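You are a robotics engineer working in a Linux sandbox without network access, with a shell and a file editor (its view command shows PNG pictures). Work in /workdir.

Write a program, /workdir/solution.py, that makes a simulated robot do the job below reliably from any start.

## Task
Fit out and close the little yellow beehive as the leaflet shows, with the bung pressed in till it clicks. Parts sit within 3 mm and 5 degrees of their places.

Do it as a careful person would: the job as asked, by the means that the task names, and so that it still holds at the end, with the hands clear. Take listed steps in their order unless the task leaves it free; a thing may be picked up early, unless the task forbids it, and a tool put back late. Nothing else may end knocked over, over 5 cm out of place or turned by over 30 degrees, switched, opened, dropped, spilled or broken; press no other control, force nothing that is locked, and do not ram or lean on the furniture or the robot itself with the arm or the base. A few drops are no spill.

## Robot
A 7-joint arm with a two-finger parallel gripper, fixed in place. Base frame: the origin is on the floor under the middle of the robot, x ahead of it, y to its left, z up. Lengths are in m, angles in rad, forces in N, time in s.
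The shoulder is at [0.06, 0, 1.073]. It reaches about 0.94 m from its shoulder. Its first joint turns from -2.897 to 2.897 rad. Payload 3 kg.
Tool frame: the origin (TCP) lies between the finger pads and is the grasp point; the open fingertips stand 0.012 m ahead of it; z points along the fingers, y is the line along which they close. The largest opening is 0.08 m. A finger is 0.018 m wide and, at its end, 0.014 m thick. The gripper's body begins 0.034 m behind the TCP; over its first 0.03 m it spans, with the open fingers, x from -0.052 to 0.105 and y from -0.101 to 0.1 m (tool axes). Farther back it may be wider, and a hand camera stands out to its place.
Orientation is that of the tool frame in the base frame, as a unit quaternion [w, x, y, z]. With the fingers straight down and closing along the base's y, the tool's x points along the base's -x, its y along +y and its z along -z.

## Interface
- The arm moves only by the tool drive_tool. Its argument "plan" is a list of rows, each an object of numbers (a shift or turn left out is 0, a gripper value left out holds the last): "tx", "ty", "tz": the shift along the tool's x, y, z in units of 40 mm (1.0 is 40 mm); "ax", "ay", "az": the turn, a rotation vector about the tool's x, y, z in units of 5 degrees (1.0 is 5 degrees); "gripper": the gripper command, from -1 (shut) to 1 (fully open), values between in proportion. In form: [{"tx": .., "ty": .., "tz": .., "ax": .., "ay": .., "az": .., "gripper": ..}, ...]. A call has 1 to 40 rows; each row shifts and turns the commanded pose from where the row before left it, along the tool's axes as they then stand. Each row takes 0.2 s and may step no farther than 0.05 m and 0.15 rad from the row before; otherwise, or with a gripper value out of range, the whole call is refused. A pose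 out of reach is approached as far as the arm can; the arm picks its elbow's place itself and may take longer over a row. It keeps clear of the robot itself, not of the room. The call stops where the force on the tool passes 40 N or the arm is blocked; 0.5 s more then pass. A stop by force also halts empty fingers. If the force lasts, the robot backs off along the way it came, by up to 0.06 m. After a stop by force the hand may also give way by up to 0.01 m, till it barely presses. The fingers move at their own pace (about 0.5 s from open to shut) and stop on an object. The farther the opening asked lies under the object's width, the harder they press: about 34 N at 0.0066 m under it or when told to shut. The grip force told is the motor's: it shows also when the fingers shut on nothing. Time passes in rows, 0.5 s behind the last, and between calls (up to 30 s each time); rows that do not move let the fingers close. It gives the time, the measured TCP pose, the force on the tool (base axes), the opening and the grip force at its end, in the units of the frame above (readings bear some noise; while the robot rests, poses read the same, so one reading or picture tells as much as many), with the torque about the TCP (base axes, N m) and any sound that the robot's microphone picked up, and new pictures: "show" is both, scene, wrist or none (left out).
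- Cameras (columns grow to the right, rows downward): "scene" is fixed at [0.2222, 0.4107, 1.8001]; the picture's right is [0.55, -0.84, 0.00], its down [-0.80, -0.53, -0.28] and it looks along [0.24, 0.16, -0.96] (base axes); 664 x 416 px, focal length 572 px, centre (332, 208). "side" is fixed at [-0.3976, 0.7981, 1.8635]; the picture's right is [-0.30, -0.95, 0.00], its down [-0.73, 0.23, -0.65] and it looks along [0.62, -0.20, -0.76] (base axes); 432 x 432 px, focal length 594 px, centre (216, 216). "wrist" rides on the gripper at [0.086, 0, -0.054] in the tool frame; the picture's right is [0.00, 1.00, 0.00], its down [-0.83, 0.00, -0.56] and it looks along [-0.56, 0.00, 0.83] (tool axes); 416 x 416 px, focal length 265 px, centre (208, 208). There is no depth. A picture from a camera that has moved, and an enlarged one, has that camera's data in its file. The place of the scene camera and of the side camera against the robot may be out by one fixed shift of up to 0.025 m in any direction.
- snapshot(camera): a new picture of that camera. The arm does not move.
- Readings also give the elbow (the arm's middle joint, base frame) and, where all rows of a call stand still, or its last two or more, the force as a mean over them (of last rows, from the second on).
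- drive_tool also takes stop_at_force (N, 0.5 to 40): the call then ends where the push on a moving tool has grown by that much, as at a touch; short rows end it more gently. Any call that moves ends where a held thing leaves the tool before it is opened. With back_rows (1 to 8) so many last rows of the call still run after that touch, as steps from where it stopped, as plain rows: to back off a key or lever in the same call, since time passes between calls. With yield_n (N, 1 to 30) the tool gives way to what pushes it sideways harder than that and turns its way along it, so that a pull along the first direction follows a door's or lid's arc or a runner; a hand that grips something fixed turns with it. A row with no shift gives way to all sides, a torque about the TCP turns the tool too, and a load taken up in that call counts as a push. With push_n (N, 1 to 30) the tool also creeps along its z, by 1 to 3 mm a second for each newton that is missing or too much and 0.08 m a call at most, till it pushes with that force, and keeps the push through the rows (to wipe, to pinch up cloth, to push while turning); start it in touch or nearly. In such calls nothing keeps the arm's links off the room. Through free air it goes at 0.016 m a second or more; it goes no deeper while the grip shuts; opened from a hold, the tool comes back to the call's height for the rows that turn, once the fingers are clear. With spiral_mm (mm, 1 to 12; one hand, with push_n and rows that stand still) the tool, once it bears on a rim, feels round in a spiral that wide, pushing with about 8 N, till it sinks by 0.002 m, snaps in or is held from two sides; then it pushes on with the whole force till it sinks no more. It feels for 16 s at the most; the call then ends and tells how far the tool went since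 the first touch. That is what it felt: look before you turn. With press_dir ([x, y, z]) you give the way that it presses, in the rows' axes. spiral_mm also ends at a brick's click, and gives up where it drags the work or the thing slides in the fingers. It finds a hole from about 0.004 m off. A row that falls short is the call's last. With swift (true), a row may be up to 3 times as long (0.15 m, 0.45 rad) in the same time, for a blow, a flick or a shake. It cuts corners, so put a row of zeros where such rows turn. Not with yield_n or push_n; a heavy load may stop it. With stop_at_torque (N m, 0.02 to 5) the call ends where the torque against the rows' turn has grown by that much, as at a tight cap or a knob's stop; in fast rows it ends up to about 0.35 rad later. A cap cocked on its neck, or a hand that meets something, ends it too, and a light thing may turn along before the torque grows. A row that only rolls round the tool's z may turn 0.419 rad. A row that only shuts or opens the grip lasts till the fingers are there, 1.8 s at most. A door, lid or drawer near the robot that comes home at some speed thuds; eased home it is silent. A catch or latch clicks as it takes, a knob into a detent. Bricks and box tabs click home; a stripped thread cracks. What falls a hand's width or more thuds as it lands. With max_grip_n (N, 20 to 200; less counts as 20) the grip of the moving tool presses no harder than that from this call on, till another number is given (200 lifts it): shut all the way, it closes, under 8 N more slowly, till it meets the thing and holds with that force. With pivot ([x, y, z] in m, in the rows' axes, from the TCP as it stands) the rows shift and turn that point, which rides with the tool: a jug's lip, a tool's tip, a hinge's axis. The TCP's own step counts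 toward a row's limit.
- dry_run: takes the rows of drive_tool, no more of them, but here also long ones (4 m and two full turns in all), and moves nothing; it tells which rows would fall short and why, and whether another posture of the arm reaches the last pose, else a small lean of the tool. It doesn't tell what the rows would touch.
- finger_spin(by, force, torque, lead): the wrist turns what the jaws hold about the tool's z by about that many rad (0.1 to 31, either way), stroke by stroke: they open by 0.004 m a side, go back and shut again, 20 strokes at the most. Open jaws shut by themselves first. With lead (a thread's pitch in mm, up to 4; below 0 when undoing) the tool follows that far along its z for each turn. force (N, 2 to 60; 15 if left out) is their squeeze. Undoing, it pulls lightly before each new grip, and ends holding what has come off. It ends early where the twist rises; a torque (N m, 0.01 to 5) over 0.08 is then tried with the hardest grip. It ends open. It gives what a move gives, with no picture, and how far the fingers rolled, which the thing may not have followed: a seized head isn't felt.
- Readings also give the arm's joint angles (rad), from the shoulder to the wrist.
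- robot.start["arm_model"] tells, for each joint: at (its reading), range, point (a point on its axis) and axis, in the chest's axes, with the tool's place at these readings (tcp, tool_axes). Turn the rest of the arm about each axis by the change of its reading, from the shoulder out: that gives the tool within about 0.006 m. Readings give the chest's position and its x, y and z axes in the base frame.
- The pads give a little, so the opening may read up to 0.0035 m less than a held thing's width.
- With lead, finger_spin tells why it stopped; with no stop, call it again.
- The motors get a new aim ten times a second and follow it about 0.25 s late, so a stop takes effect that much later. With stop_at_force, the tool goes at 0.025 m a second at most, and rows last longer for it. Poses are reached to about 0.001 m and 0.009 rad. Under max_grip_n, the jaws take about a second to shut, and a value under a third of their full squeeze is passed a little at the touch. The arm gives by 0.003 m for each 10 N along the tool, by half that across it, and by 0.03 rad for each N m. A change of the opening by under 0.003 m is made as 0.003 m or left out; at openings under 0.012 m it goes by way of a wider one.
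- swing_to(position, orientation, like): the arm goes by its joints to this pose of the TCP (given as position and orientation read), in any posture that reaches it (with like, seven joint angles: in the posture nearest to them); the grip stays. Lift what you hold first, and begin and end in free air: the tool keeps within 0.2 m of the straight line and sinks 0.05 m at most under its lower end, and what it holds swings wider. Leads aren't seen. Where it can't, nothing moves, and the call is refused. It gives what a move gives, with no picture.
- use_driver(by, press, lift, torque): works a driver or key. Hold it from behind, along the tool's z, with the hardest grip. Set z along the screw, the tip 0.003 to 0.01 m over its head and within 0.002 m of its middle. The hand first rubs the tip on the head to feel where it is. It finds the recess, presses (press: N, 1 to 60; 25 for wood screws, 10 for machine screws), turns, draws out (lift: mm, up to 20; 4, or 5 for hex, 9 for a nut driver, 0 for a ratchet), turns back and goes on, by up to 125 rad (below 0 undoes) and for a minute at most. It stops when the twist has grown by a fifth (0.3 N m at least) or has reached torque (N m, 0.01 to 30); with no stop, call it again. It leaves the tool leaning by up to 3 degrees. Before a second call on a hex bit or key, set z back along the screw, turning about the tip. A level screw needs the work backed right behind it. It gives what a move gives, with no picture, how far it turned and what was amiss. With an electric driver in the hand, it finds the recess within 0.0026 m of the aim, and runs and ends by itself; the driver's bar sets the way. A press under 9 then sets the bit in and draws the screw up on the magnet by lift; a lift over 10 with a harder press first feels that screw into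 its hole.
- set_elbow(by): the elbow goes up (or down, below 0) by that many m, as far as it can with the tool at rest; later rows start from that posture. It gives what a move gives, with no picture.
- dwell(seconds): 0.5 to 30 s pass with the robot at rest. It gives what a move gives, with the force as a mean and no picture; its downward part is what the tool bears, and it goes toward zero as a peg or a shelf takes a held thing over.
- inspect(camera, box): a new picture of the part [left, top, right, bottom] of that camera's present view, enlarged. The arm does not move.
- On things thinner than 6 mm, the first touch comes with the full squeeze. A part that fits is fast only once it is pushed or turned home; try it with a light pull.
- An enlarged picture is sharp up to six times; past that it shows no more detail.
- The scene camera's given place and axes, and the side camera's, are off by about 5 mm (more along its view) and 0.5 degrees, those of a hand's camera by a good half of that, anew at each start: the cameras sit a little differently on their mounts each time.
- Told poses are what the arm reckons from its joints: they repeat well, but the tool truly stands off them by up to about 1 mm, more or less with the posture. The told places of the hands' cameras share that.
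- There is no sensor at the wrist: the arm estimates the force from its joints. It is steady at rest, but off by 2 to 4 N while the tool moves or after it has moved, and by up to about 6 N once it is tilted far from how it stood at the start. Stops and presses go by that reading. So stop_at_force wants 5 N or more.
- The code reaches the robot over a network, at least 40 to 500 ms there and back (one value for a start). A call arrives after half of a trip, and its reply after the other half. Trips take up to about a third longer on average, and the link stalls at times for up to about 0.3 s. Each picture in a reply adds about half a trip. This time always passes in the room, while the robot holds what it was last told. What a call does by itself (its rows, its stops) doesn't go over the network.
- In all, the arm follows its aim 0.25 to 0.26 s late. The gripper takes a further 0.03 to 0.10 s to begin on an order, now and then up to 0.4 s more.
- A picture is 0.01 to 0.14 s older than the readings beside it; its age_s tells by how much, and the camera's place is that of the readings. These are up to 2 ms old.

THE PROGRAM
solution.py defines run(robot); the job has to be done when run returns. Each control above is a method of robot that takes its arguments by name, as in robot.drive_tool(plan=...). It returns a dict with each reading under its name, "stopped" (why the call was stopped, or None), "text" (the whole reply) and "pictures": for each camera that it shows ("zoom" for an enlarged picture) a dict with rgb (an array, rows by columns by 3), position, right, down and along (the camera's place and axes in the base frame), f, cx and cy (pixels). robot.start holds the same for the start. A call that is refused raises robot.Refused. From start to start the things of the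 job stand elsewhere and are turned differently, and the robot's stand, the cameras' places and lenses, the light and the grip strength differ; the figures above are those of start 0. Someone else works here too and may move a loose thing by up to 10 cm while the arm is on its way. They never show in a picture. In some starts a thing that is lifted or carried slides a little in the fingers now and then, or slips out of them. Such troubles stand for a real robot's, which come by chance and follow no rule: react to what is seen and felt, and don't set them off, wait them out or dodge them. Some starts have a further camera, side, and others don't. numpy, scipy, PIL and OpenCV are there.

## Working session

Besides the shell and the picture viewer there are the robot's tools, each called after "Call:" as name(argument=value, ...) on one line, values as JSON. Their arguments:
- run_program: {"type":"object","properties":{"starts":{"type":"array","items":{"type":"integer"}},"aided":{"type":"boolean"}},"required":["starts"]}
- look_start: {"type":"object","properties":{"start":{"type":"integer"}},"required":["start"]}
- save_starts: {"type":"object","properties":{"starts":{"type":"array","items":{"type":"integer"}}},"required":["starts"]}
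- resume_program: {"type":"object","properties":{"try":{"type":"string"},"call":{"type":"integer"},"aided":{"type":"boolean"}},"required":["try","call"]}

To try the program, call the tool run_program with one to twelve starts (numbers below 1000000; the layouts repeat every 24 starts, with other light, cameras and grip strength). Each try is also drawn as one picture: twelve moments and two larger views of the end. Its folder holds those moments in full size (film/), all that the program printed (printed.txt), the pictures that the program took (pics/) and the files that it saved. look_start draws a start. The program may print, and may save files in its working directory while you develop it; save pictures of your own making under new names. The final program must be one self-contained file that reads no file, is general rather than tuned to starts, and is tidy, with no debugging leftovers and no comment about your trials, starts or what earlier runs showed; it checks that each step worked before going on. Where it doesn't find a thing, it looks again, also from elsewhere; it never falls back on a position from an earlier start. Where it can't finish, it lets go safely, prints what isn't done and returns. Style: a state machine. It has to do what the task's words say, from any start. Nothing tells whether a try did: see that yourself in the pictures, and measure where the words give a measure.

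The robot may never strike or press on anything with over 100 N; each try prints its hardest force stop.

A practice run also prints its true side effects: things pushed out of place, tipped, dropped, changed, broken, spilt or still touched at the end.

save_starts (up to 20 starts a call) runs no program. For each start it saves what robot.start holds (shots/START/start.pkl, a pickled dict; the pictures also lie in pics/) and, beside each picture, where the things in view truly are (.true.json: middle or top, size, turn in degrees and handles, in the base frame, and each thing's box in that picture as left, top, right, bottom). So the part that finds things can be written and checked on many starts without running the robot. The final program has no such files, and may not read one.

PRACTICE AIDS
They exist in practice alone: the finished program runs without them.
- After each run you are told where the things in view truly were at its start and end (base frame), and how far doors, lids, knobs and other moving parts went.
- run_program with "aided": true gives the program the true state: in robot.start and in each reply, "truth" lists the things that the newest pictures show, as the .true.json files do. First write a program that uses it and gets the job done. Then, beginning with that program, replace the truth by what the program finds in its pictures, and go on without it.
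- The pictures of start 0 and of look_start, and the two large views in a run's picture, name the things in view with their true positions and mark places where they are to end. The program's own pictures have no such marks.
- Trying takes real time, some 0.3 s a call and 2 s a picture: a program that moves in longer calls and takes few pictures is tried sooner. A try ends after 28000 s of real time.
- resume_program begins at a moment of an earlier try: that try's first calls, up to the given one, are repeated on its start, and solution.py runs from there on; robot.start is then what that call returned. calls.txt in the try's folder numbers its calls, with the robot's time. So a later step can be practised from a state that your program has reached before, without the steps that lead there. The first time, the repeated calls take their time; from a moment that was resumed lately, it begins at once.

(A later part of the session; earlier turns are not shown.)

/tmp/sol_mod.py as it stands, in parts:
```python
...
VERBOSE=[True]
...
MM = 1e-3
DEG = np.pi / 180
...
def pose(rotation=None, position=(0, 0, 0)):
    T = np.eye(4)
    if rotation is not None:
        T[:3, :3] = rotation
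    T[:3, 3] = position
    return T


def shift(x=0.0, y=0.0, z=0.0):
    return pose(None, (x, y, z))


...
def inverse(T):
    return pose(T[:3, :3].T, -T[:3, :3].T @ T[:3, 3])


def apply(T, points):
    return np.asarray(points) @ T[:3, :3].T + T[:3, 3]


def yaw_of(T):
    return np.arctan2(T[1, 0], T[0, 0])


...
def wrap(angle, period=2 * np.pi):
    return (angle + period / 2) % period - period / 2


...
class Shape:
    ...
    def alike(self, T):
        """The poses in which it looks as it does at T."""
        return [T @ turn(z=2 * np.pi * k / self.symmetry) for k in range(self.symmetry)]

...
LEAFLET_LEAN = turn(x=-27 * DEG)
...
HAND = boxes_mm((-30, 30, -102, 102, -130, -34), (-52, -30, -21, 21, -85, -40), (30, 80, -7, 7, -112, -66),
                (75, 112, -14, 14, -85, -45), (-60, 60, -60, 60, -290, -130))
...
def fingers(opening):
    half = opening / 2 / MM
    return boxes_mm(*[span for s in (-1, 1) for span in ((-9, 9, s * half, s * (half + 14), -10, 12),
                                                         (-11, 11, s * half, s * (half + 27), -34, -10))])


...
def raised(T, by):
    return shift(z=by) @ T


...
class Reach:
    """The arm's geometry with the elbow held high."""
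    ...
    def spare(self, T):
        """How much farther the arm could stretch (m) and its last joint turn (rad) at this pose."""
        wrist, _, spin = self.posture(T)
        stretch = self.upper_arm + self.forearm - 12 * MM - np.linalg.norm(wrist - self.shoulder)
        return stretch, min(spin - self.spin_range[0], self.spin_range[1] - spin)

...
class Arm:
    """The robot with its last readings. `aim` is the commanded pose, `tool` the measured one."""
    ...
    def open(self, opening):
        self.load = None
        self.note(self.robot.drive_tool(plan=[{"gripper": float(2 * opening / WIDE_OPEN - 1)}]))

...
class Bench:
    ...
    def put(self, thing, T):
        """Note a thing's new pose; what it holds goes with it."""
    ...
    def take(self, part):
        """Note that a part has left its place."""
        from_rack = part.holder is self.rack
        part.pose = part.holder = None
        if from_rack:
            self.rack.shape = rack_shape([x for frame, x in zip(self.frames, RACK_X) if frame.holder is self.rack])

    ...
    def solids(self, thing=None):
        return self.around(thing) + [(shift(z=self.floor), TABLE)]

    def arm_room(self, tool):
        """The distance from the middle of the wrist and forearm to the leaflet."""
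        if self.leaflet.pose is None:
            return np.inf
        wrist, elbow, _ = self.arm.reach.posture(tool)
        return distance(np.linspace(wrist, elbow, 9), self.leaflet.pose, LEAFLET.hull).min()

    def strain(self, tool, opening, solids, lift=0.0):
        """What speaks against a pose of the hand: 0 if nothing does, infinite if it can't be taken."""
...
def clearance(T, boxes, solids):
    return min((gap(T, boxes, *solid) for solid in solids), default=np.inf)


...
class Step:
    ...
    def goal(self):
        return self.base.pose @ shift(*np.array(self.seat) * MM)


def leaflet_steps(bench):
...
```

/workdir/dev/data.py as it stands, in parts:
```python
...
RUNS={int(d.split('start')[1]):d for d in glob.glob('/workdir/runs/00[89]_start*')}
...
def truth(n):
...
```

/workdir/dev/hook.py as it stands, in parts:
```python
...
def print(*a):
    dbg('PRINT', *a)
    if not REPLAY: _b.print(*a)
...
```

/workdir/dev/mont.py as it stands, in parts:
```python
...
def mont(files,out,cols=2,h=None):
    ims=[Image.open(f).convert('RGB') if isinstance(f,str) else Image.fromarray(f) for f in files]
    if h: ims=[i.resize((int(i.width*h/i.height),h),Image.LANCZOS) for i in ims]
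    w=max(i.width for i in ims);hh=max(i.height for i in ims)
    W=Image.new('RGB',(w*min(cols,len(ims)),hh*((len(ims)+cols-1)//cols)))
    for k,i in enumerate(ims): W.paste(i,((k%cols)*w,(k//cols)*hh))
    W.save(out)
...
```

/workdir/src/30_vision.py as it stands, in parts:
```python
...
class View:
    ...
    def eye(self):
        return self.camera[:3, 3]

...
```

```bash
cd /workdir && cat src/40_arm.py src/50_bench.py src/60_steps.py
```

```text
# ----------------------------------------------------------------------------
# The arm: what it can reach, how it moves and how it takes pictures
# ----------------------------------------------------------------------------

HAND = boxes_mm((-30, 30, -102, 102, -130, -34), (-52, -30, -21, 21, -85, -40), (30, 80, -7, 7, -112, -66),
                (75, 112, -14, 14, -85, -45), (-60, 60, -60, 60, -290, -130))
FINGER_TIP, FINGER_HALF_WIDTH, WIDE_OPEN = 12 * MM, 9 * MM, 80 * MM
ROW_KEYS = ("tx", "ty", "tz", "ax", "ay", "az")
ROW_UNITS = np.array([40 * MM] * 3 + [5 * DEG] * 3)
TOUCH = 6.5     # N: a push that counts as contact


def fingers(opening):
    half = opening / 2 / MM
    return boxes_mm(*[span for s in (-1, 1) for span in ((-9, 9, s * half, s * (half + 14), -10, 12),
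                                                         (-11, 11, s * half, s * (half + 27), -34, -10))])


def hand_pose(position, heading, tilt):
    """Fingers down, the camera on the side `heading`, the fingertips swung that way by `tilt`."""
    return upright(position, heading) @ turn(x=np.pi) @ turn(y=tilt)


def raised(T, by):
    return shift(z=by) @ T


def unit(vector):
    return vector / np.linalg.norm(vector)


def eased(count):
    """Shares of a way for so many rows, slow at both ends."""
    return 0.5 - 0.5 * np.cos(np.pi * np.arange(1, count + 1) / count)


class Reach:
    """The arm's geometry with the elbow held high."""

    def __init__(self, start):
        model = start["arm_model"]
        points = np.array(model["point"])
        self.shoulder = start["chest position"] + points[1] @ start["chest axes"]
        self.upper_arm, self.forearm = (np.linalg.norm(points[a] - points[b]) for a, b in ((3, 1), (4, 3)))
        self.wrist_back = (model["tcp"] - points[5]) @ model["axis"][6]
        self.wrist_side = np.linalg.norm(np.cross(model["tcp"] - points[5], model["axis"][6]))
        self.spin_range = model["range"][6]

    def posture(self, T):
        """Wrist, elbow and the last joint's angle for a pose of the tool."""
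        flange, elbow = apply(T, (0, 0, -self.wrist_back)), self.shoulder
        for _ in range(3):
            inward = unit((elbow - flange) @ T[:3, :2])
            wrist = flange + self.wrist_side * T[:3, :2] @ inward
            span = np.linalg.norm(wrist - self.shoulder)
            along = (wrist - self.shoulder) / span
            out = (span ** 2 + self.upper_arm ** 2 - self.forearm ** 2) / (2 * span)
            up = np.sqrt(max(self.upper_arm ** 2 - out ** 2, 0)) * unit([0, 0, 1] - along[2] * along)
            elbow = self.shoulder + out * along + up
        middle = np.mean(self.spin_range)
        return wrist, elbow, middle + wrap(-np.arctan2(inward[1], inward[0]) - middle)

    def spare(self, T):
        """How much farther the arm could stretch (m) and its last joint turn (rad) at this pose."""
        wrist, _, spin = self.posture(T)
        stretch = self.upper_arm + self.forearm - 12 * MM - np.linalg.norm(wrist - self.shoulder)
        return stretch, min(spin - self.spin_range[0], self.spin_range[1] - spin)

    def bearing(self, point):
        return np.arctan2(*(point - self.shoulder)[1::-1])

    def drawn_in(self, T, margin=5 * MM):
        """The pose, shifted level toward the robot as far as it has to be for the arm to get there."""
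        inward = unit((self.shoulder - T[:3, 3]) * [1, 1, 0])
        for _ in range(3):
            T = shift(*inward * max(margin - self.spare(T)[0], 0)) @ T
        return T

    def crossing(self, A, B):
        """Poses from A to B, turning the way round that the last joint allows."""
        wanted = self.bearing(B[:3, 3]) - self.bearing(A[:3, 3]) - (self.posture(B)[2] - self.posture(A)[2])
        yaw = wanted + wrap(yaw_of(B) - yaw_of(A) - wanted)
        unturned = pose((turn(z=-yaw) @ B)[:3, :3], B[:3, 3])
        way = offset(unturned, A)
        count = np.linalg.norm(way[:3]) / 0.025 + (abs(yaw) + np.linalg.norm(way[3:])) / 0.09
        poses = []
        for share in eased(int(count) + 2):
            T = between(A, unturned, share)
            poses.append(self.drawn_in(pose((turn(z=share * yaw) @ T)[:3, :3], T[:3, 3]), 0))
        return poses


class Slipped(Exception):
    """The held part has left the fingers."""


class Arm:
    """The robot with its last readings. `aim` is the commanded pose, `tool` the measured one."""

    def __init__(self, robot):
        self.robot = robot
        self.reach = Reach(robot.start)
        self.load = None        # the width of what the fingers hold
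        self.heard = ""
        self.note(robot.start)
        self.aim = self.tool
        self.lens = View(robot.start["pictures"]["wrist"])
        self.lens_place = inverse(self.tool) @ self.lens.told
        self.mount = np.eye(4)  # how the hand camera truly sits against its told place

    def note(self, reply):
        w, x, y, z = reply["orientation"]
        self.tool = pose(Rotation.from_quat([x, y, z, w]).as_matrix(), reply["position"])
        self.width, self.elbow = reply["width"], np.array(reply["elbow"])
        self.force = np.array(reply["force"])
        self.heard += reply["text"]
        if self.load and self.width < 0.5 * self.load:
            self.load = None
            self.aim = self.tool
            raise Slipped

    def drive(self, poses, **options):
        """Run through the poses, one row each; False if the move was cut short."""
        for first in range(0, len(poses), 40):
            chunk = poses[first:first + 40]
            rows = [dict(zip(ROW_KEYS, map(float, offset(B, A) / ROW_UNITS)))
                    for A, B in zip([self.aim] + chunk, chunk)]
            reply = self.robot.drive_tool(plan=rows, **options)
            self.note(reply)
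            if reply["stopped"]:
                nearest = min(chunk, key=lambda T: np.linalg.norm(offset(T, self.tool) / ROW_UNITS))
                self.aim = pose(nearest[:3, :3], self.tool[:3, 3])
                return False
            self.aim = chunk[-1]
        return True

    def move(self, target, step=0.02, **options):
        way = offset(target, self.aim)
        count = int(np.linalg.norm(way[:3]) / step + np.linalg.norm(way[3:]) / 0.08) + 1
        return self.drive([between(self.aim, target, share) for share in eased(count)], **options)

    def feel(self, way, step=2 * MM, force=TOUCH):
        """Shift in short rows until something is touched; False if something was."""
        count = int(np.linalg.norm(way) / step) + 1
        return self.drive([shift(*way * k / count) @ self.aim for k in range(1, count + 1)], stop_at_force=force)

    def settle(self, target, tolerance=0.3 * MM, tries=6):
        """Correct the aim until the measured pose is the target, in spite of the joints' friction."""
        for _ in range(tries):
            miss = offset(target, self.tool)
            level = (target[:3, 3] - self.tool[:3, 3]) * [1, 1, 0.3]
            if np.linalg.norm(level) < tolerance and np.linalg.norm(miss[3:]) * 0.08 < tolerance:
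                break
            self.move(self.aim @ shift(*0.8 * miss[:3]) @ turn(*0.8 * miss[3:]))

    def raise_elbow(self):
        if self.elbow[2] < self.reach.posture(self.tool)[1][2] - 0.025:
            self.note(self.robot.set_elbow(by=0.3))

    def open(self, opening):
        self.load = None
        self.note(self.robot.drive_tool(plan=[{"gripper": float(2 * opening / WIDE_OPEN - 1)}]))

    def camera_at(self, tool):
        return tool @ self.lens_place @ self.mount

    def look(self, points=None):
        """A view through the hand camera, enlarged to these points if any are given."""
        cover = [(self.tool, fingers(self.width) + [[-1.5 * MM], [1.5 * MM]] * np.array([1, 0, 1]))]
        if points is not None:
            self.lens.camera = self.camera_at(self.tool)
            pixels = np.clip(self.lens.project(points), 0, self.lens.size)
            side = np.clip(np.ptp(pixels, axis=0).max(), self.lens.size[0] / 5, self.lens.size[0])
            corner = np.clip((pixels.min(0) + pixels.max(0) - side) / 2, 0, self.lens.size - side)
            if side < 0.95 * self.lens.size[0]:
                reply = self.robot.inspect(camera="wrist", box=[float(v) for v in (*corner, *corner + side)])
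                return View(reply["pictures"]["zoom"], self.mount, cover)
        return View(self.robot.snapshot(camera="wrist")["pictures"]["wrist"], self.mount, cover)

    def view_pose(self, point, heading, tilt, distance):
        """The tool's pose that has the point at this distance, in the picture's middle above the fingers."""
        T = hand_pose((0, 0, 0), heading, tilt)
        ahead = apply(self.camera_at(T), distance * unit(np.array([0, -0.2, 1])))
        return self.reach.drawn_in(shift(*point - ahead) @ T)


# ----------------------------------------------------------------------------
# The bench: where the things are, and which poses of the arm keep clear of them
# ----------------------------------------------------------------------------

TABLE = boxes_mm((-3000, 3000, -3000, 3000, -100, 0))
HEADROOM = 0.15     # the fingers and what they hold travel at least this high over the table


@dataclass(eq=False)
class Thing:
    name: str
    shape: Shape
    pose: np.ndarray = None
    holder: "Thing" = None      # what it stands or hangs in; None on the table

    def inside(self, other):
        return self is other or (self.holder is not None and self.holder.inside(other))


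class Bench:
    def __init__(self, arm):
        self.arm = arm
        self.floor = None       # the table top's height
        self.hive = Thing("hive body", HIVE)
        self.leaflet = Thing("leaflet", LEAFLET)
        self.rack = Thing("frame holder", rack_shape(RACK_X))
        self.stand = Thing("excluder holder", STAND)
        self.excluder = Thing("queen excluder", EXCLUDER, holder=self.stand)
        self.frames = [Thing(f"comb frame {k + 1}", FRAME, holder=self.rack) for k in range(len(RACK_X))]
        self.feeder = Thing("feeder", FEEDER)
        self.block = Thing("entrance block", BLOCK)
        self.board = Thing("crown board", BOARD)
        self.bung = Thing("bung", BUNG)
        self.roof = Thing("roof", ROOF)
        self.loose = [self.rack, self.roof, self.board, self.stand, self.feeder, self.block, self.bung]
        self.things = [self.hive, self.leaflet, self.excluder, *self.frames, *self.loose]

    def around(self, thing=None):
        """(pose, boxes) of all other known things; a holder's own shape already has what it holds."""
        holds_it = thing in (self.rack, self.stand)
        return [(other.pose, other.shape.hull) for other in self.things
                if other.pose is not None and other is not thing and not (holds_it and other.inside(thing))]

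    def put(self, thing, T):
        """Note a thing's new pose; what it holds goes with it."""
        if thing.pose is not None:
            change = T @ inverse(thing.pose)
            for other in self.things:
                if other.pose is not None and other.inside(thing):
                    other.pose = change @ other.pose
        elif thing is self.rack:
            for frame, x in zip(self.frames, RACK_X):
                frame.pose = T @ shift(x * MM, 0, 15 * MM)
        elif thing is self.stand:
            self.excluder.pose = T @ shift(z=5 * MM)
        thing.pose = T

    def take(self, part):
        """Note that a part has left its place."""
        from_rack = part.holder is self.rack
        part.pose = part.holder = None
        if from_rack:
            self.rack.shape = rack_shape([x for frame, x in zip(self.frames, RACK_X) if frame.holder is self.rack])

    # Finding

    def find(self, thing, views, middle, radius):
        """Look for a thing that stands on the table within `radius` of `middle`."""
        shape, others = thing.shape, self.around(thing)
        spans = spans_for(shape, (18, 18, 0, 0, 0, 45) if shape is FEEDER else (10, 10, 0, 0, 0, 10))
        best, best_pose = (0.35 if shape is FEEDER else 0.56), None
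        for view in views:
            for guess, score in spot(shape, view, self.floor, middle, radius, others, keep=3):
                if score > best:
                    T, backing = track(shape, guess, [view], spans, others=others)
                    if score * backing > best and clearance(T, shape.hull, others) > -6 * MM:
                        best, best_pose = score * backing, T
        dbg('find', thing.name, best_pose is not None, best)
        if best_pose is not None:
            self.put(thing, self.nearest_alike(thing, best_pose))
        return best_pose is not None

    @staticmethod
    def nearest_alike(thing, T):
        if thing.pose is None:
            return T
        return min(thing.shape.alike(T), key=lambda P: abs(wrap(yaw_of(P) - yaw_of(thing.pose))))

    def follow(self, thing, view, ranges=(10, 10, 0, 0, 0, 5), spread=ON_TABLE, axes=None, hidden_by=(), least=0.62):
        """A thing's pose near where it was last seen, or None."""
        others = [*self.around(thing), *hidden_by]
        T, backing = track(thing.shape, thing.pose, [view], spans_for(thing.shape, ranges), spread, axes, others)
        dbg('follow', thing.name, backing, np.round(offset(T, thing.pose) / MM_DEG, 1), 'seen', Outline(thing.shape, T, view, others).share_seen)
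        return T if backing > least else None

    # Keeping clear

    def solids(self, thing=None):
        return self.around(thing) + [(shift(z=self.floor), TABLE)]

    def arm_room(self, tool):
        """The distance from the middle of the wrist and forearm to the leaflet."""
        if self.leaflet.pose is None:
            return np.inf
        wrist, elbow, _ = self.arm.reach.posture(tool)
        return distance(np.linspace(wrist, elbow, 9), self.leaflet.pose, LEAFLET.hull).min()

    def strain(self, tool, opening, solids, lift=0.0):
        """What speaks against a pose of the hand: 0 if nothing does, infinite if it can't be taken."""
        stretch, spin = np.min([self.arm.reach.spare(raised(tool, z)) for z in {0, lift}], axis=0)
        cost = shortfall(stretch, 0, 0.035) + shortfall(spin, 0.1, 0.5) + shortfall(self.arm_room(tool), 0.055, 0.11)
        if np.isfinite(cost):
            cost += shortfall(clearance(tool, HAND, solids), 1.5 * MM, 12 * MM)
        if np.isfinite(cost):
            cost += shortfall(clearance(tool, fingers(opening), solids), 0.2 * MM, 3 * MM)
        return cost

    def travel(self, target, load=None):
        """Go up, across and down to the target. `load` is (pose in the tool's frame, boxes) of a held part."""
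        arm, solids = self.arm, self.solids()
        bodies = [(np.eye(4), np.vstack([HAND, fingers(arm.width)]))] + ([load] if load else [])
        hang = max(arm.aim[2, 3] - lowest(arm.aim @ T, boxes) for T, boxes in bodies)
        for level in self.floor + HEADROOM + hang + np.arange(0, 0.25, 0.04):
            up, over = (arm.reach.drawn_in(raised(T, max(level - T[2, 3], 0)), 0) for T in (arm.aim, target))
            path = arm.reach.crossing(up, over)
            if all(clearance(tool @ T, boxes, solids) > 20 * MM and self.arm_room(tool) > 0.08
                   for tool in path[1::2] for T, boxes in bodies):
                break
        dbg('travel level', level - self.floor, 'rows', len(path))
        if not (np.allclose(up, arm.aim, atol=1e-4) or arm.move(up)) or not arm.drive(path):
            return False
        arm.raise_elbow()
        return np.allclose(over, target, atol=1e-4) or arm.move(target)

    def viewpoints(self, shape, T, others, far):
        """Poses of the tool from which a shape at T is seen well, the best first and each from another side."""
        arm, solids, options = self.arm, self.solids(), []
        for swing in np.arange(-180, 180, 30) * DEG:
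            poses = []
            for tilt in np.array([0, 15, 30]) * DEG:
                tool = arm.view_pose(apply(T, shape.middle), yaw_of(arm.aim) + swing, tilt, far)
                tool = arm.reach.drawn_in(raised(tool, max(self.floor + HEADROOM + 0.02 - tool[2, 3], 0)))
                arm.lens.camera = arm.camera_at(tool)
                seen = Outline(shape, T, arm.lens, [*others, (tool, fingers(WIDE_OPEN))]).share_seen
                spin = abs(arm.reach.posture(tool)[2] - arm.reach.posture(arm.aim)[2])
                poses.append((0.1 * (spin + self.strain(tool, WIDE_OPEN, solids)) - seen, tool))
            options.append(min(poses, key=lambda option: option[0]))
        chosen = []
        for cost, tool in sorted(options, key=lambda option: option[0]):
            if np.isfinite(cost) and all(abs(wrap(yaw_of(tool) - yaw_of(other))) > 80 * DEG for other in chosen):
                chosen.append(tool)
        return chosen


def lowest(T, boxes):
    middles, halves = apply(T, boxes.mean(1)), (boxes[:, 1] - boxes[:, 0]) / 2
    return (middles[:, 2] - halves @ np.abs(T[2, :3])).min()


def clearance(T, boxes, solids):
    return min((gap(T, boxes, *solid) for solid in solids), default=np.inf)


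def shortfall(value, least, ample):
    """A cost that grows from 0 at an ample value to 3 at the least one, and is infinite below that."""
    return 3 * max((ample - value) / (ample - least), 0) ** 2 if value >= least else np.inf


# ----------------------------------------------------------------------------
# The leaflet's steps, and how each part is held for its step
# ----------------------------------------------------------------------------

@dataclass
class Grip:
    tool: np.ndarray    # the tool's pose in the part's frame
    width: float
    cost: float

    @property
    def wide(self):
        return self.width + 12 * MM

    @property
    def loose(self):
        return max(self.width + 5 * MM, 13 * MM)


def grips(spots, heading, width, depths, tilt):
    """Ways to pinch a part from above, in mm and degrees; the first spot and depth and that tilt are best.

    spots: places on its top. heading: the camera's side. depths: how far down the fingertips reach.
    """
    options = []
    for (i, place), (j, depth), lean in itertools.product(enumerate(spots), enumerate(depths), range(-25, 51, 5)):
        T = hand_pose(np.array(place) * MM, heading * DEG, lean * DEG) @ shift(z=-FINGER_TIP / 2)
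        T = raised(T, (place[2] - depth) * MM - lowest(T, fingers(0)[:1]))
        options.append(Grip(T, width * MM, 0.15 * i + 0.6 * j + ((lean - tilt) / 25) ** 2))
    return options


@dataclass
class Step:
    part: Thing
    base: Thing         # what it goes on or in
    seat: tuple         # its place there (mm)
    grips: list
    halts: tuple        # offsets from the seat (mm) at which to look and line up on the way in
    drops: tuple = (0,)  # heights (mm) over the seat at which it may be let go

    @property
    def goal(self):
        return self.base.pose @ shift(*np.array(self.seat) * MM)


def leaflet_steps(bench):
    hive, board = bench.hive, bench.board
    frame_grips = grips([(0, 0, 84)], 90, 16, (12, 6.5), 15)
    return [
        Step(bench.excluder, hive, (SLOT_X, 0, 10), grips([(0, 0, 88)], 90, 4, (18, 12), 15), [(0, 0, 95)]),
        Step(bench.feeder, hive, (73, 0, 10), grips([(0, 0, 88)], 0, 12, (17, 12), 10), [(0, 0, 96)]),
        *[Step(frame, hive, (x, 0, 15), frame_grips, [(0, 0, 92), (0, 0, 12)], (0, 7))
          for frame, x in zip(bench.frames, NOTCH_X)],
        Step(bench.block, hive, (*CRADLE, 10), grips([(0, -y, 22) for y in (2, 4, 6, 8, 10)], 90, 50, (13, 9), 25),
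             [(0, -3, 60), (0, 0, 10)]),
        Step(board, hive, (0, 0, 100), grips([(x, y, 20) for y in (0, -20) for x in (49, -49)], 90, 14, (12,), 5),
             [(0, 0, 10)]),
        Step(bench.bung, board, (0, 0, 0), grips([(0, 0, 17.5)], 0, 37, (9,), 0), [(0, 0, 30), (0, 0, 10)]),
        Step(bench.roof, board, (0, 0, -8), grips([(0, 0, 56)], 0, 20, (18,), 10), [(0, 0, 35)]),
    ]


@dataclass
class Plan:
    grip: Grip
    start: np.ndarray   # the part's pose, taken the way round that the grip means
    spin: np.ndarray    # the part's turn on its seat
    drop: float


def make_plan(bench, step):
    """The best way to take the part from where it is and to seat it, or None."""
    part, solids = step.part, bench.solids(step.part)
    spins = part.shape.alike(np.eye(4))
    best, best_plan = np.inf, None
    for grip in sorted(step.grips, key=lambda grip: grip.cost):
        if grip.cost >= best:
            break
        body = shortfall(gap(grip.tool, HAND, np.eye(4), part.shape.hull), 2 * MM, 8 * MM)
        pick, i = min((bench.strain(part.pose @ spin @ grip.tool, grip.wide, solids, 0.11), i)
                      for i, spin in enumerate(spins))
        if grip.cost + body + pick >= best:
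            continue
        place, j, drop = min((bench.strain(raised(step.goal, drop * MM) @ spin @ grip.tool, grip.loose, solids, 0.11)
                              + 0.1 * drop, j, drop) for j, spin in enumerate(spins) for drop in step.drops)
        if grip.cost + body + pick + place < best:
            best, best_plan = grip.cost + body + pick + place, Plan(grip, part.pose @ spins[i], spins[j], drop * MM)
    dbg('plan', part.name, best, best_plan and (np.round(best_plan.grip.tool[:3, 3] / MM, 1), 'tilt', round(np.arcsin(best_plan.grip.tool[2, 0]) / DEG), 'drop', best_plan.drop))
    return best_plan
```

```bash
cd /workdir && cat dev/build.sh dev/hook.py dev/load.py dev/data.py dev/t_plan.py dev/e5.py dev/truths.py dev/t_cal.py dev/t_find.py; ls runs shots
```

```text
#!/bin/bash
# build.sh [extra files] : dev build with recorder;  build.sh final : clean build
cd /workdir
if [ "$1" = final ]; then cat src/*.py > solution.py; else cat src/*.py "$@" dev/hook.py > solution.py; fi
python -m py_compile solution.py && rm -rf __pycache__ && wc -l solution.py


import pickle as _pickle, builtins as _b
np.set_printoptions(precision=4, suppress=True, linewidth=200)
_run = run
TRUTH = []
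REPLAY = False
_LOG = []
def dbg(*a):
    line = '[%d] ' % (len(REC.log) - 1) + ' '.join(('%.3f' % x) if isinstance(x, float) else str(x) for x in a)
    _LOG.append(line)
    if REPLAY: _b.print(line)
def print(*a):
    dbg('PRINT', *a)
    if not REPLAY: _b.print(*a)
class _Rec:
    def __init__(s, robot):
        s._r = robot; s.start = robot.start; s.Refused = robot.Refused; s.log = [('start', {}, robot.start)]
        TRUTH[:] = robot.start.get('truth') or []
    def __getattr__(s, name):
        def call(**kw):
            r = getattr(s._r, name)(**kw); s.log.append((name, kw, r))
            if r.get('truth'): TRUTH[:] = r['truth']
            if r.get('stopped'): dbg('   STOP', r['stopped'][:90], r.get('position'), r.get('force'))
            for k in r:
                if 'sound' in k or 'hear' in k: dbg('   SOUND', k, r[k])
            return r
        return call
def run(robot):
    global REC
    REC = _Rec(robot)
    try: _run(REC)
    finally:
        if not REPLAY:
            open('log.txt', 'w').write('\n'.join(_LOG) + '\n')
            _pickle.dump(REC.log, open('rec.pkl', 'wb'))
import glob,sys
_src='def dbg(*a):\n    if VERBOSE[0]: print(*[("%.3f"%x) if isinstance(x,float) else x for x in a])\nVERBOSE=[True]\n'+''.join(open(f).read() for f in sorted(glob.glob('/workdir/src/*.py')))
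open('/tmp/sol_mod.py','w').write(_src)
sys.path.insert(0,'/tmp')
from sol_mod import *
from mont import mont
import pickle,json,time
np.set_printoptions(precision=4,suppress=True,linewidth=200)
def draw(view,items,k=1):
    im=np.clip(view.image,0,255).astype(np.uint8).copy()
    if k!=1: im=cv2.resize(im,None,fx=k,fy=k,interpolation=cv2.INTER_CUBIC)
    for it in items:
        o=Outline(it[0],it[1],view,it[2] if len(it)>2 else ())
        if not len(o.points): continue
        m,w=o.measure(0.6*MM)
        for u,mm,ww,sc in zip(o.pixels,m,w,o.scale):
            ok=ww>0.1 and abs(mm)<max(.5*MM*sc,.9)
            y,x=int(u[1]*k),int(u[0]*k); im[y:y+(k>1)+1,x:x+(k>1)+1]=(0,255,0) if ok else (255,0,255)
    return im
from load import *
from truths import layout
from PIL import Image
RUNS={int(d.split('start')[1]):d for d in glob.glob('/workdir/runs/00[89]_start*')}
def pic(f):
    p=json.load(open(f[:-4]+'.json')); p['rgb']=np.array(Image.open(f).convert('RGB')); return p
def views(n,mount=np.eye(4)):
    fs=sorted(glob.glob(RUNS[n]+'/pics/*.png'))
    lens=pose(np.array([[0,1,0],[-.829,0,-.56],[-.56,0,.829]]).T,(0.087,0,-0.0547))
    out=[View(pic(f),mount) for f in fs if ('wrist' in f or 'zoom' in f) and '000_' not in f]
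    for v in out: v.cover=[(v.told@inverse(lens),fingers(0.08))]
    return out,[View(pic(f)) for f in fs if 'scene' in f]
HIVES={9:([0.549,0.337],-45),11:([0.479,0.549],-45)}
def truth(n):
    th={}
    for t in layout(n): th.setdefault(t['name'],t)
    if n%24 in HIVES: th['mating hive body']=dict(centre=HIVES[n%24][0],yaw=HIVES[n%24][1])
    out={k:upright((*t['centre'][:2],0.74),t['yaw']*DEG) for k,t in th.items()}
    out['mating hive body']=out['mating hive body']@shift(y=0.018)
    fr=[t for t in layout(n) if t['name']=='comb frame']
    out.setdefault('frame holder',upright((*np.mean([t['centre'][:2] for t in fr],0),0.74),fr[0]['yaw']*DEG))
    out.setdefault('excluder holder',out['queen excluder'])
    return out
from data import *
class R: pass
LEAF={0:0,2:0,4:0,5:-45,7:0,9:0,11:0,25:0,27:85,30:-15,32:0,34:50}
VERBOSE[0]=False
for n in sorted(RUNS):
    r=R(); r.start=pickle.load(open(f'/workdir/shots/{n}/start.pkl','rb')); b=Bench(Arm(r)); b.floor=.74; T=truth(n)
    for th,k in((b.hive,'mating hive body'),(b.rack,'frame holder'),(b.stand,'excluder holder'),(b.feeder,'bee feeder'),(b.block,'entrance block'),(b.board,'crown board'),(b.bung,'feed hole bung'),(b.roof,'hive roof')): b.put(th,T[k])
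    b.leaflet.pose=b.hive.pose@shift(LEAF[n]*MM,.142)@LEAFLET_LEAN
    out=[];t=time.time()
    for st in leaflet_steps(b):
        p=make_plan(b,st)
        if p:
            so=b.solids(st.part); c1=b.strain(p.start@p.grip.tool,p.grip.wide,so,.11); c2=b.strain(raised(st.goal,p.drop)@p.spin@p.grip.tool,p.grip.loose,so,.11)
            out.append('%s %d%s%s(%.1f,%.1f)'%(st.part.name.split()[-1][:4],round(np.arcsin(p.grip.tool[2,0])/DEG),'d' if p.drop else '',' y%d'%(p.grip.tool[1,3]*1000) if st.part is b.block else '',c1,c2))
        else: out.append(st.part.name+' NONE')
        b.take(st.part); st.part.pose=st.goal; st.part.holder=st.base
    print(n,'|'.join(out),round(time.time()-t,1))
FREE = np.array([30 * MM, 30 * MM, 30 * MM, 1 * DEG, 1 * DEG, 5 * DEG])
def find_hive(view, floors, middle, radius):
    guesses = [g for floor in floors for g in spot(HIVE, view, floor, middle, radius, keep=1)]
    if not guesses: return None, 0
    T, score = max(guesses, key=lambda g: g[1])
    r = [track(HIVE, T @ turn(z=flip), [view], level_spans(HIVE, 12 * MM, 6 * DEG), FREE) for flip in (0, np.pi)]
    print('hive', score, T[2,3], [(x[0][:3,3], round(x[1],2)) for x in r])
    return max(r, key=lambda r: r[1])
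def corners(shape, T, margin):
    return apply(T, list(itertools.product(*zip(shape.low - margin, shape.high + margin))))
def run(robot):
    a = Arm(robot)
    H, s = find_hive(View(robot.start['pictures']['scene']), np.arange(0.6, 0.91, 0.05), a.reach.shoulder, 0.95)
    def go(T):
        ok = a.drive(a.reach.crossing(a.aim, T)); e0 = a.elbow[2]; a.raise_elbow()
        print('go', ok, offset(a.tool, T)[:3] / MM, 'spare', np.array(a.reach.spare(T)), 'q7', round(a.reach.posture(T)[2], 2), REC.log[-1][2]['joint angles'], 'elbow', e0, a.elbow[2], round(a.reach.posture(T)[1][2], 3), 'z', round(T[2,3],3))
    a.move(a.reach.drawn_in(raised(a.aim, max(H[2,3] + 0.36 - a.aim[2,3], 0))))
    top = apply(H, (0, 0, 0.1)); out = a.reach.bearing(top)
    go(a.view_pose(top, out + np.pi, 0, 0.31))
    H, s = find_hive(a.look(), H[2,3] + np.arange(-0.04, 0.041, 0.02), top, 0.12)
    top = apply(H, (0, 0, 0.1))
    for rel, tilt in ((-100, 0), (0, -10), (90, 10), (180, 35)):
        go(a.view_pose(top, out + np.pi + rel * DEG, tilt * DEG, 0.29))
        a.look(corners(HIVE, H, 0.012))
    for x in (0, 0.28, -0.29):
        p = apply(H, (x, 0, 0))
        go(a.view_pose(p, a.reach.bearing(p), 22 * DEG, 0.43)); a.look()
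    robot.snapshot(camera='scene')
import glob,json,numpy as np
def layout(n):
    th={}
    for k in (0,24,48):
        for f in glob.glob(f'/workdir/shots/{n%24+k}/pics/*.true.json'):
            for t in json.load(open(f))['things']:
                key=t['name'] if t['name'] not in('comb frame',) else (t['name'],round(t['centre'][0],2),round(t['centre'][1],2))
                th.setdefault(key,t)
    return list(th.values())
from data import *
FREE = np.array([30 * MM, 30 * MM, 30 * MM, 1 * DEG, 1 * DEG, 5 * DEG])
def find_hive(view, floors, middle, radius):
    guesses = [g for floor in floors for g in spot(HIVE, view, floor, middle, radius, keep=1)]
    T, score = max(guesses, key=lambda g: g[1])
    spans=level_spans(HIVE, 15 * MM, 5 * DEG,3*MM); spans[2]=(16*MM,4*MM)
    r = [track(HIVE, T @ turn(z=flip), [view], spans, FREE) for flip in (0, np.pi)]
    return max(r, key=lambda r: r[1]),[round(x[1],2) for x in r]
def calibrate(vs,T,noise):
    seen=[]
    for v in vs:
        sp=level_spans(HIVE,16*MM,1*DEG); sp[2]=(9*MM,3*MM); P,s=track(HIVE,T,[v],sp,FREE);P=fit(HIVE,P,[v],FREE,1.5*MM); seen.append((v.told,inverse(v.camera)@P@shift(z=0.1),s))
    top=upright(apply(T,(0,0,.1)),yaw_of(T))
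    prior=np.array([.02,.02,.02,.05*DEG,.05*DEG,.1,*[2.5*MM]*3,*[.3*DEG]*3])
    def misses(x):
        x=x*prior; hive=top@shift(*x[:3])@turn(*x[3:6]); m=shift(*x[6:9])@turn(*x[9:])
        return np.concatenate([offset(told@m@P,hive)/noise for told,P,_ in seen]+[x/prior])
    r=least_squares(misses,np.zeros(12)); x=r.x*prior
    return top@shift(*x[:3])@turn(*x[3:6])@shift(z=-.1),shift(*x[6:9])@turn(*x[9:]),(r.fun[:-12].reshape(-1,6)*noise),[s[2] for s in seen]
U=np.array([MM]*3+[DEG]*3)
if __name__=='__main__':
  out={};R=[];E=[]
  for n in sorted(RUNS):
    v,s=views(n); Ht=truth(n)['mating hive body']; t=time.time()
    (T,sc),ss=find_hive(v[0],Ht[2,3]+0.013+np.arange(-.04,.041,.02),Ht[:3,3],0.12)
    H,m,res,sup=calibrate(v[1:5],T,np.array([.3,.3,.4,.1,.1,.05])*U)
    print(n,ss,'err',np.round(offset(H,Ht)/U,2),'mount',np.round(offset(m,np.eye(4))/U,2),np.round(sup,2),round(time.time()-t,1))
    print('      ',np.round(res[:,:3]/MM,1).tolist())
    R.append(res/U);E.append(offset(H,Ht)/U); out[n]=(H,m)
  print('rms res',np.sqrt((np.array(R)**2).mean(0))); print('mean err',np.mean(E,0),np.std(E,0))
  pickle.dump(out,open('cal.pkl','wb'))
from data import *
CAL=pickle.load(open('cal.pkl','rb'))
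RACK=rack_shape(RACK_X)
NAMES={'frame holder':RACK,'hive roof':ROOF,'crown board':BOARD,'excluder holder':STAND,'bee feeder':FEEDER,'entrance block':BLOCK,'feed hole bung':BUNG}
if __name__=='__main__':
  ims=[]
  for n in sorted(RUNS):
    H,m=CAL[n]; v,s=views(n,m); Tt=truth(n); t=time.time(); ov=v[5:8]
    sc=0;L=spot_leaflet(ov,H); t1=time.time()-t
    0 and print(n,'leaflet',round(sc,1),np.round(apply(inverse(H),L[:3,3])/MM),round(wrap(yaw_of(L)-yaw_of(H))/DEG,1),round(t1,1))
    others=[(H,HIVE.hull),(L,LEAFLET.hull)]; items=[(HIVE,H),(LEAFLET,L)]
    for name,sh in NAMES.items():
        c=[];t=time.time()
        for vi,view in enumerate(ov):
            for g,score in spot(sh,view,H[2,3],H[:2,3],0.6,others,3):
                if min(gap(g,sh.hull,*o) for o in others)<-8*MM: continue
                T,su=track(sh,g,[view],level_spans(sh,*{id(BUNG):(6*MM,0,1.5*MM),id(FEEDER):(18*MM,45*DEG,2*MM)}.get(id(sh),(10*MM,10*DEG,2*MM))),others=others)
                e=np.linalg.norm((T-Tt[name])[:2,3])/MM; c.append((score,su,e,abs(wrap(yaw_of(T)-yaw_of(Tt[name]),np.pi))/DEG,T))
        c.sort(key=lambda r:-r[0]*r[1]); ok=lambda r:r[2]<6 and (r[3]<4 or sh is BUNG)
        good=[r for r in c if ok(r)]; bad=[r for r in c if r[2]>15]
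        if name in('frame holder','excluder holder','bee feeder'): print(n,'%-16s'%name,'OK ' if c and ok(c[0]) else 'BAD',np.round(good[0][:4],2) if good else None,'| wrong',np.round(bad[0][:3],2) if bad else None,round(time.time()-t,1))
        T=good[0][4] if good else Tt[name]
        others.append((T,sh.hull)); items.append((sh,T))
        if sh is STAND: others.append((T@shift(z=.005),EXCLUDER.hull))
        if sh is RACK: others+=[(T@shift(x*MM,0,.015),FRAME.hull) for x in RACK_X]
    ims+= [draw(x,items) for x in ov]
  mont(ims[:12],'/tmp/a.png',6)
runs:
002_start0
003_start0
004_start0
005_start0
007_start0
008_start0
008_start4
009_start11
009_start2
009_start25
009_start27
009_start30
009_start32
009_start34
009_start5
009_start7
009_start9

shots:
0
1
10
11
2
24
25
26
27
28
29
3
30
31
32
33
34
35
4
48
49
5
50
51
52
53
54
55
6
7
8
9
```

Call:
look_start(start=4)

```text
clock: 0.0
position: [0.158, 0.3784, 1.0233]
orientation: [0.0, -0.001, 1.0, 0.0]
force: [0.0, 0.0, 0.0]
ft_torque: [0.0, 0.0, 0.0]
width: 0.08
gripper_force: 0.1
joint angles: [1.29, -0.419, 0.028, 2.635, 0.014, 0.927, 1.304]
elbow: [0.0428, -0.0509, 1.3952]
chest position: [0.0, 0.0002, 1.0729]
chest axes: [[1.0, 0.0002, 0.0], [-0.0002, 1.0, 0.0], [0.0, 0.0, 1.0]]
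pictures: runs/010_start4/pics/000_scene.png, runs/010_start4/pics/000_wrist.png, runs/010_start4/pics/000_side.png
```

View /workdir/runs/010_start4/pics/000_scene.png

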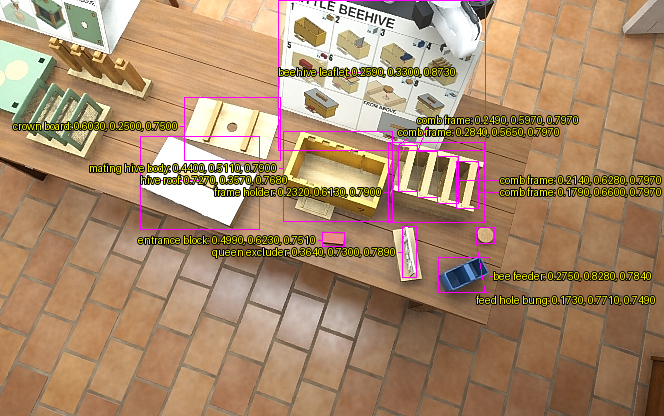

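View /workdir/runs/010_start4/pics/000_side.png

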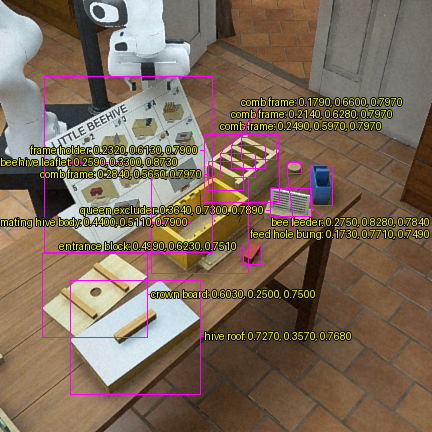

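```bash
cd /workdir/dev && cat > t_why.py <<'EOF'
from data import *
class R: pass
LEAF={0:0,2:0,4:0,5:-45,7:0,9:0,11:0,25:0,27:85,30:-15,32:0,34:50}
VERBOSE[0]=False
def mk(n):
    r=R(); r.start=pickle.load(open(f'/workdir/shots/{n}/start.pkl','rb')); b=Bench(Arm(r)); b.floor=.74; T=truth(n)
    for th,k in((b.hive,'mating hive body'),(b.rack,'frame holder'),(b.stand,'excluder holder'),(b.feeder,'bee feeder'),(b.block,'entrance block'),(b.board,'crown board'),(b.bung,'feed hole bung'),(b.roof,'hive roof')): b.put(th,T[k])
    b.leaflet.pose=b.hive.pose@shift(LEAF[n]*MM,.142)@LEAFLET_LEAN
    return b
def parts(b,tool,op,so,lift=.11):
    st,sp=np.min([b.arm.reach.spare(raised(tool,z)) for z in {0,lift}],axis=0)
    return 'st %.0f spin %.2f room %.0f hand %.1f fing %.1f'%(st/MM,sp,b.arm_room(tool)/MM,clearance(tool,HAND,so)/MM,clearance(tool,fingers(op),so)/MM)
if __name__=='__main__':
  for n in sorted(RUNS):
    b=mk(n); H=b.hive.pose
    print(n,'shoulder in hive',np.round(apply(inverse(H),b.arm.reach.shoulder),2),' '.join('%s(%d,%d,%d)'%(t.name.split()[-1][:4],*(apply(inverse(H),t.pose[:3,3])[:2]/MM),wrap(yaw_of(t.pose)-yaw_of(H),np.pi)/DEG) for t in b.loose))
    for st in leaflet_steps(b):
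        if st.part is b.block:
            so=b.solids(st.part)
            pk=[(min(b.strain(st.part.pose@s@g.tool,g.wide,so,.11) for s in st.part.shape.alike(np.eye(4))),g) for g in st.grips]
            pl=[(min(b.strain(st.goal@s@g.tool,g.loose,so,.11) for s in st.part.shape.alike(np.eye(4))),g) for g in st.grips]
            f=lambda L:sorted({round(np.arcsin(g.tool[2,0])/DEG) for c,g in L if np.isfinite(c)})
            print('    pick',f(pk),'place',f(pl))
        b.take(st.part); st.part.pose=st.goal; st.part.holder=st.base
EOF
python t_why.py
```

```text
0 shoulder in hive [ 0.14 -0.7   0.33] hold(265,56,5) roof(-300,-104,1) boar(-260,47,2) hold(176,-109,3) feed(263,-145,-5) bloc(371,-78,37) bung(347,-163,-78)
    pick [-25, -20, -15, -10, -5, 0, 5, 10, 15, 20, 25, 30, 35, 40, 45, 50] place [20, 25, 30, 35, 40, 45, 50]
2 shoulder in hive [ 0.09 -0.7   0.33] hold(239,61,-1) roof(-283,-119,-1) boar(-257,39,-4) hold(166,-90,-4) feed(240,-92,0) bloc(312,-165,-60) bung(304,-81,74)
    pick [-25, -20, -15, -10, -5, 0, 5, 10, 15, 20, 25, 30, 35, 40, 45, 50] place [20, 25, 30, 35, 40, 45, 50]
4 shoulder in hive [-0.09  0.61  0.33] hold(219,56,2) roof(-311,-112,-4) boar(-299,51,4) hold(210,-117,26) feed(340,-125,-47) bloc(37,-138,13) bung(372,-13,-47)
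    pick [-5, 0, 5, 10] place [20, 25]
5 shoulder in hive [ 0.1  -0.68  0.33] hold(255,64,0) roof(-261,-116,0) boar(-259,63,-4) hold(162,-101,0) feed(246,-135,-25) bloc(404,148,1) bung(341,-128,45)
    pick [] place [20, 25, 30, 35, 40, 45, 50]
7 shoulder in hive [-0.01 -0.6   0.33] hold(252,49,2) roof(-295,-100,-4) boar(-265,64,0) hold(166,-92,2) feed(242,-75,4) bloc(261,-176,-74) bung(368,-134,-83)
    pick [-25, -20, -15, -10, -5, 0, 5, 10, 15, 20, 25, 30, 35, 40, 45, 50] place [20, 25, 30, 35, 40, 45, 50]
9 shoulder in hive [-0.11 -0.6   0.33] hold(245,70,0) roof(-251,-112,-1) boar(-264,65,0) hold(177,-72,3) feed(-9,-154,85) bloc(274,-25,6) bung(393,-141,-47)
    pick [-25, 30, 35, 40, 45, 50] place [35, 40, 45]
11 shoulder in hive [ 0.09 -0.7   0.33] hold(224,56,-4) roof(-286,-100,0) boar(-282,56,0) hold(167,-124,17) feed(260,-124,17) bloc(351,-68,-65) bung(366,56,-77)
    pick [20, 25, 30] place [20, 25, 30, 35, 40, 45, 50]
25 shoulder in hive [0.01 0.61 0.33] hold(234,55,1) roof(-325,-89,-4) boar(-265,65,0) hold(167,-116,-2) feed(246,-92,-7) bloc(381,171,54) bung(367,-46,-89)
    pick [20, 25, 30, 35, 40, 45, 50] place [20, 25]
27 shoulder in hive [ 0.14 -0.6   0.33] hold(251,56,-4) roof(-248,-92,3) boar(-268,122,11) hold(168,-107,-8) feed(323,-98,-5) bloc(381,-141,-83) bung(399,173,-19)
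    pick [-25, -20, -15, -10, -5, 0, 5, 10, 15, 20, 25, 30, 35, 40, 45, 50] place [20, 25, 30, 35, 40, 45]
30 shoulder in hive [ 0.19 -0.6   0.33] hold(239,58,0) roof(-248,-106,-2) boar(-293,57,3) hold(197,-104,-23) feed(318,-62,74) bloc(291,211,8) bung(284,-159,-63)
    pick [] place [20, 25, 30, 35, 40, 45]
32 shoulder in hive [ 0.09 -0.7   0.33] hold(244,70,0) roof(-301,-90,-4) boar(-265,64,0) hold(164,-73,-7) feed(386,80,27) bloc(252,-58,80) bung(258,-152,-61)
    pick [] place [20, 25, 30, 35, 40, 45, 50]
34 shoulder in hive [0.01 0.61 0.33] hold(228,56,0) roof(-297,-110,-4) boar(-376,127,-47) hold(156,-90,0) feed(50,-184,86) bloc(238,-52,72) bung(284,-150,-63)
    pick [] place [20, 25]
```

```bash
cd /workdir/dev && python - <<'EOF'
from t_why import *
for n in (5,29,53,30,27,25):
    st=pickle.load(open(f'/workdir/shots/{n}/start.pkl','rb')); R_=Reach(st)
    print(n,'shoulder',R_.shoulder,R_.upper_arm,R_.forearm,R_.wrist_back,R_.wrist_side)
    for f in glob.glob(f'/workdir/shots/{n}/pics/*scene.true.json'):
        for t in json.load(open(f))['things']:
            if t['name'] in('entrance block','feed hole bung'): print('   ',t['name'],t['centre'],t['yaw'],round(np.linalg.norm((t['centre']-R_.shoulder)[:2]),3))
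print(st['arm_model'])
from PIL import Image
mont([np.array(Image.open(f'/workdir/shots/{n}/pics/000_scene.png').convert('RGB')) for n in (5,30,32,34)],'/tmp/a.png',2)
EOF
```

```text
5 shoulder [ 0.0601 -0.0001  1.0729] 0.32661417605486753 0.39279736506244534 0.20695169 0.08807771969749163
    entrance block [0.894, -0.304, 0.751] -88.0 0.888
    feed hole bung [0.617, -0.242, 0.749] -44.0 0.607
29 shoulder [0.06   0.0001 1.0729] 0.3265727790248293 0.3927769468795234 0.20700072 0.0879616189341738
    entrance block [0.894, -0.304, 0.751] -88.0 0.888
    feed hole bung [0.617, -0.242, 0.749] -44.0 0.607
53 shoulder [0.0599 0.     1.0728] 0.32656437343960226 0.3927230703689306 0.20691262 0.0880523780751866
    entrance block [0.894, -0.304, 0.751] -88.0 0.888
    feed hole bung [0.617, -0.242, 0.749] -44.0 0.607
30 shoulder [ 0.06   -0.      1.0729] 0.32659268209805314 0.39276748847123283 0.20692783 0.0879857842355974
    entrance block [0.705, 0.505, 0.751] 143.0 0.819
    feed hole bung [0.438, 0.248, 0.749] 71.0 0.452
27 shoulder [ 0.06   -0.0001  1.073 ] 0.32658147528603026 0.39280827384361444 0.20700132999999998 0.08801752195199547
    entrance block [0.556, 0.157, 0.751] 52.0 0.52
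    feed hole bung [0.791, 0.368, 0.749] 115.0 0.818
25 shoulder [0.06   0.0002 1.073 ] 0.32664492954889107 0.39282833400863537 0.20705634 0.08802121744680026
    entrance block [0.106, 0.577, 0.751] 10.0 0.579
    feed hole bung [0.271, 0.721, 0.749] 46.0 0.751
{'at': [1.03707, -0.56688, 0.01309, 2.72062, 0.00838, 0.98838, 1.04318], 'range': [[-2.86234, 2.86234], [-1.72788, 1.72788], [-2.86234, 2.86234], [0.10472, 3.03687], [-2.86234, 2.86234], [-0.57596, 3.12414], [-3.64774, 2.07694]], 'point': [[0.06, 0.0, 0.0], [0.06, 0.0, 0.0], [-0.0263, -0.1461, 0.2666], [0.0081, -0.0857, 0.3109], [0.1917, 0.231, 0.1684], [0.1917, 0.231, 0.1684], [0.236, 0.307, 0.0613]], 'axis': [[0.0, 0.0, 1.0], [-0.8609, 0.5087, 0.0], [-0.2732, -0.4624, 0.8436], [-0.8665, 0.4992, -0.007], [0.4201, 0.7215, -0.5504], [-0.8642, 0.5032, 0.0], [-0.0003, -0.0004, -1.0]], 'slides': [False, False, False, False, False, False, False], 'tcp': [0.2359, 0.307, -0.0387], 'tool_axes': [[-1.0, -0.0003, 0.0003], [-0.0003, 1.0, -0.0004], [-0.0003, -0.0004, -1.0]]}
```

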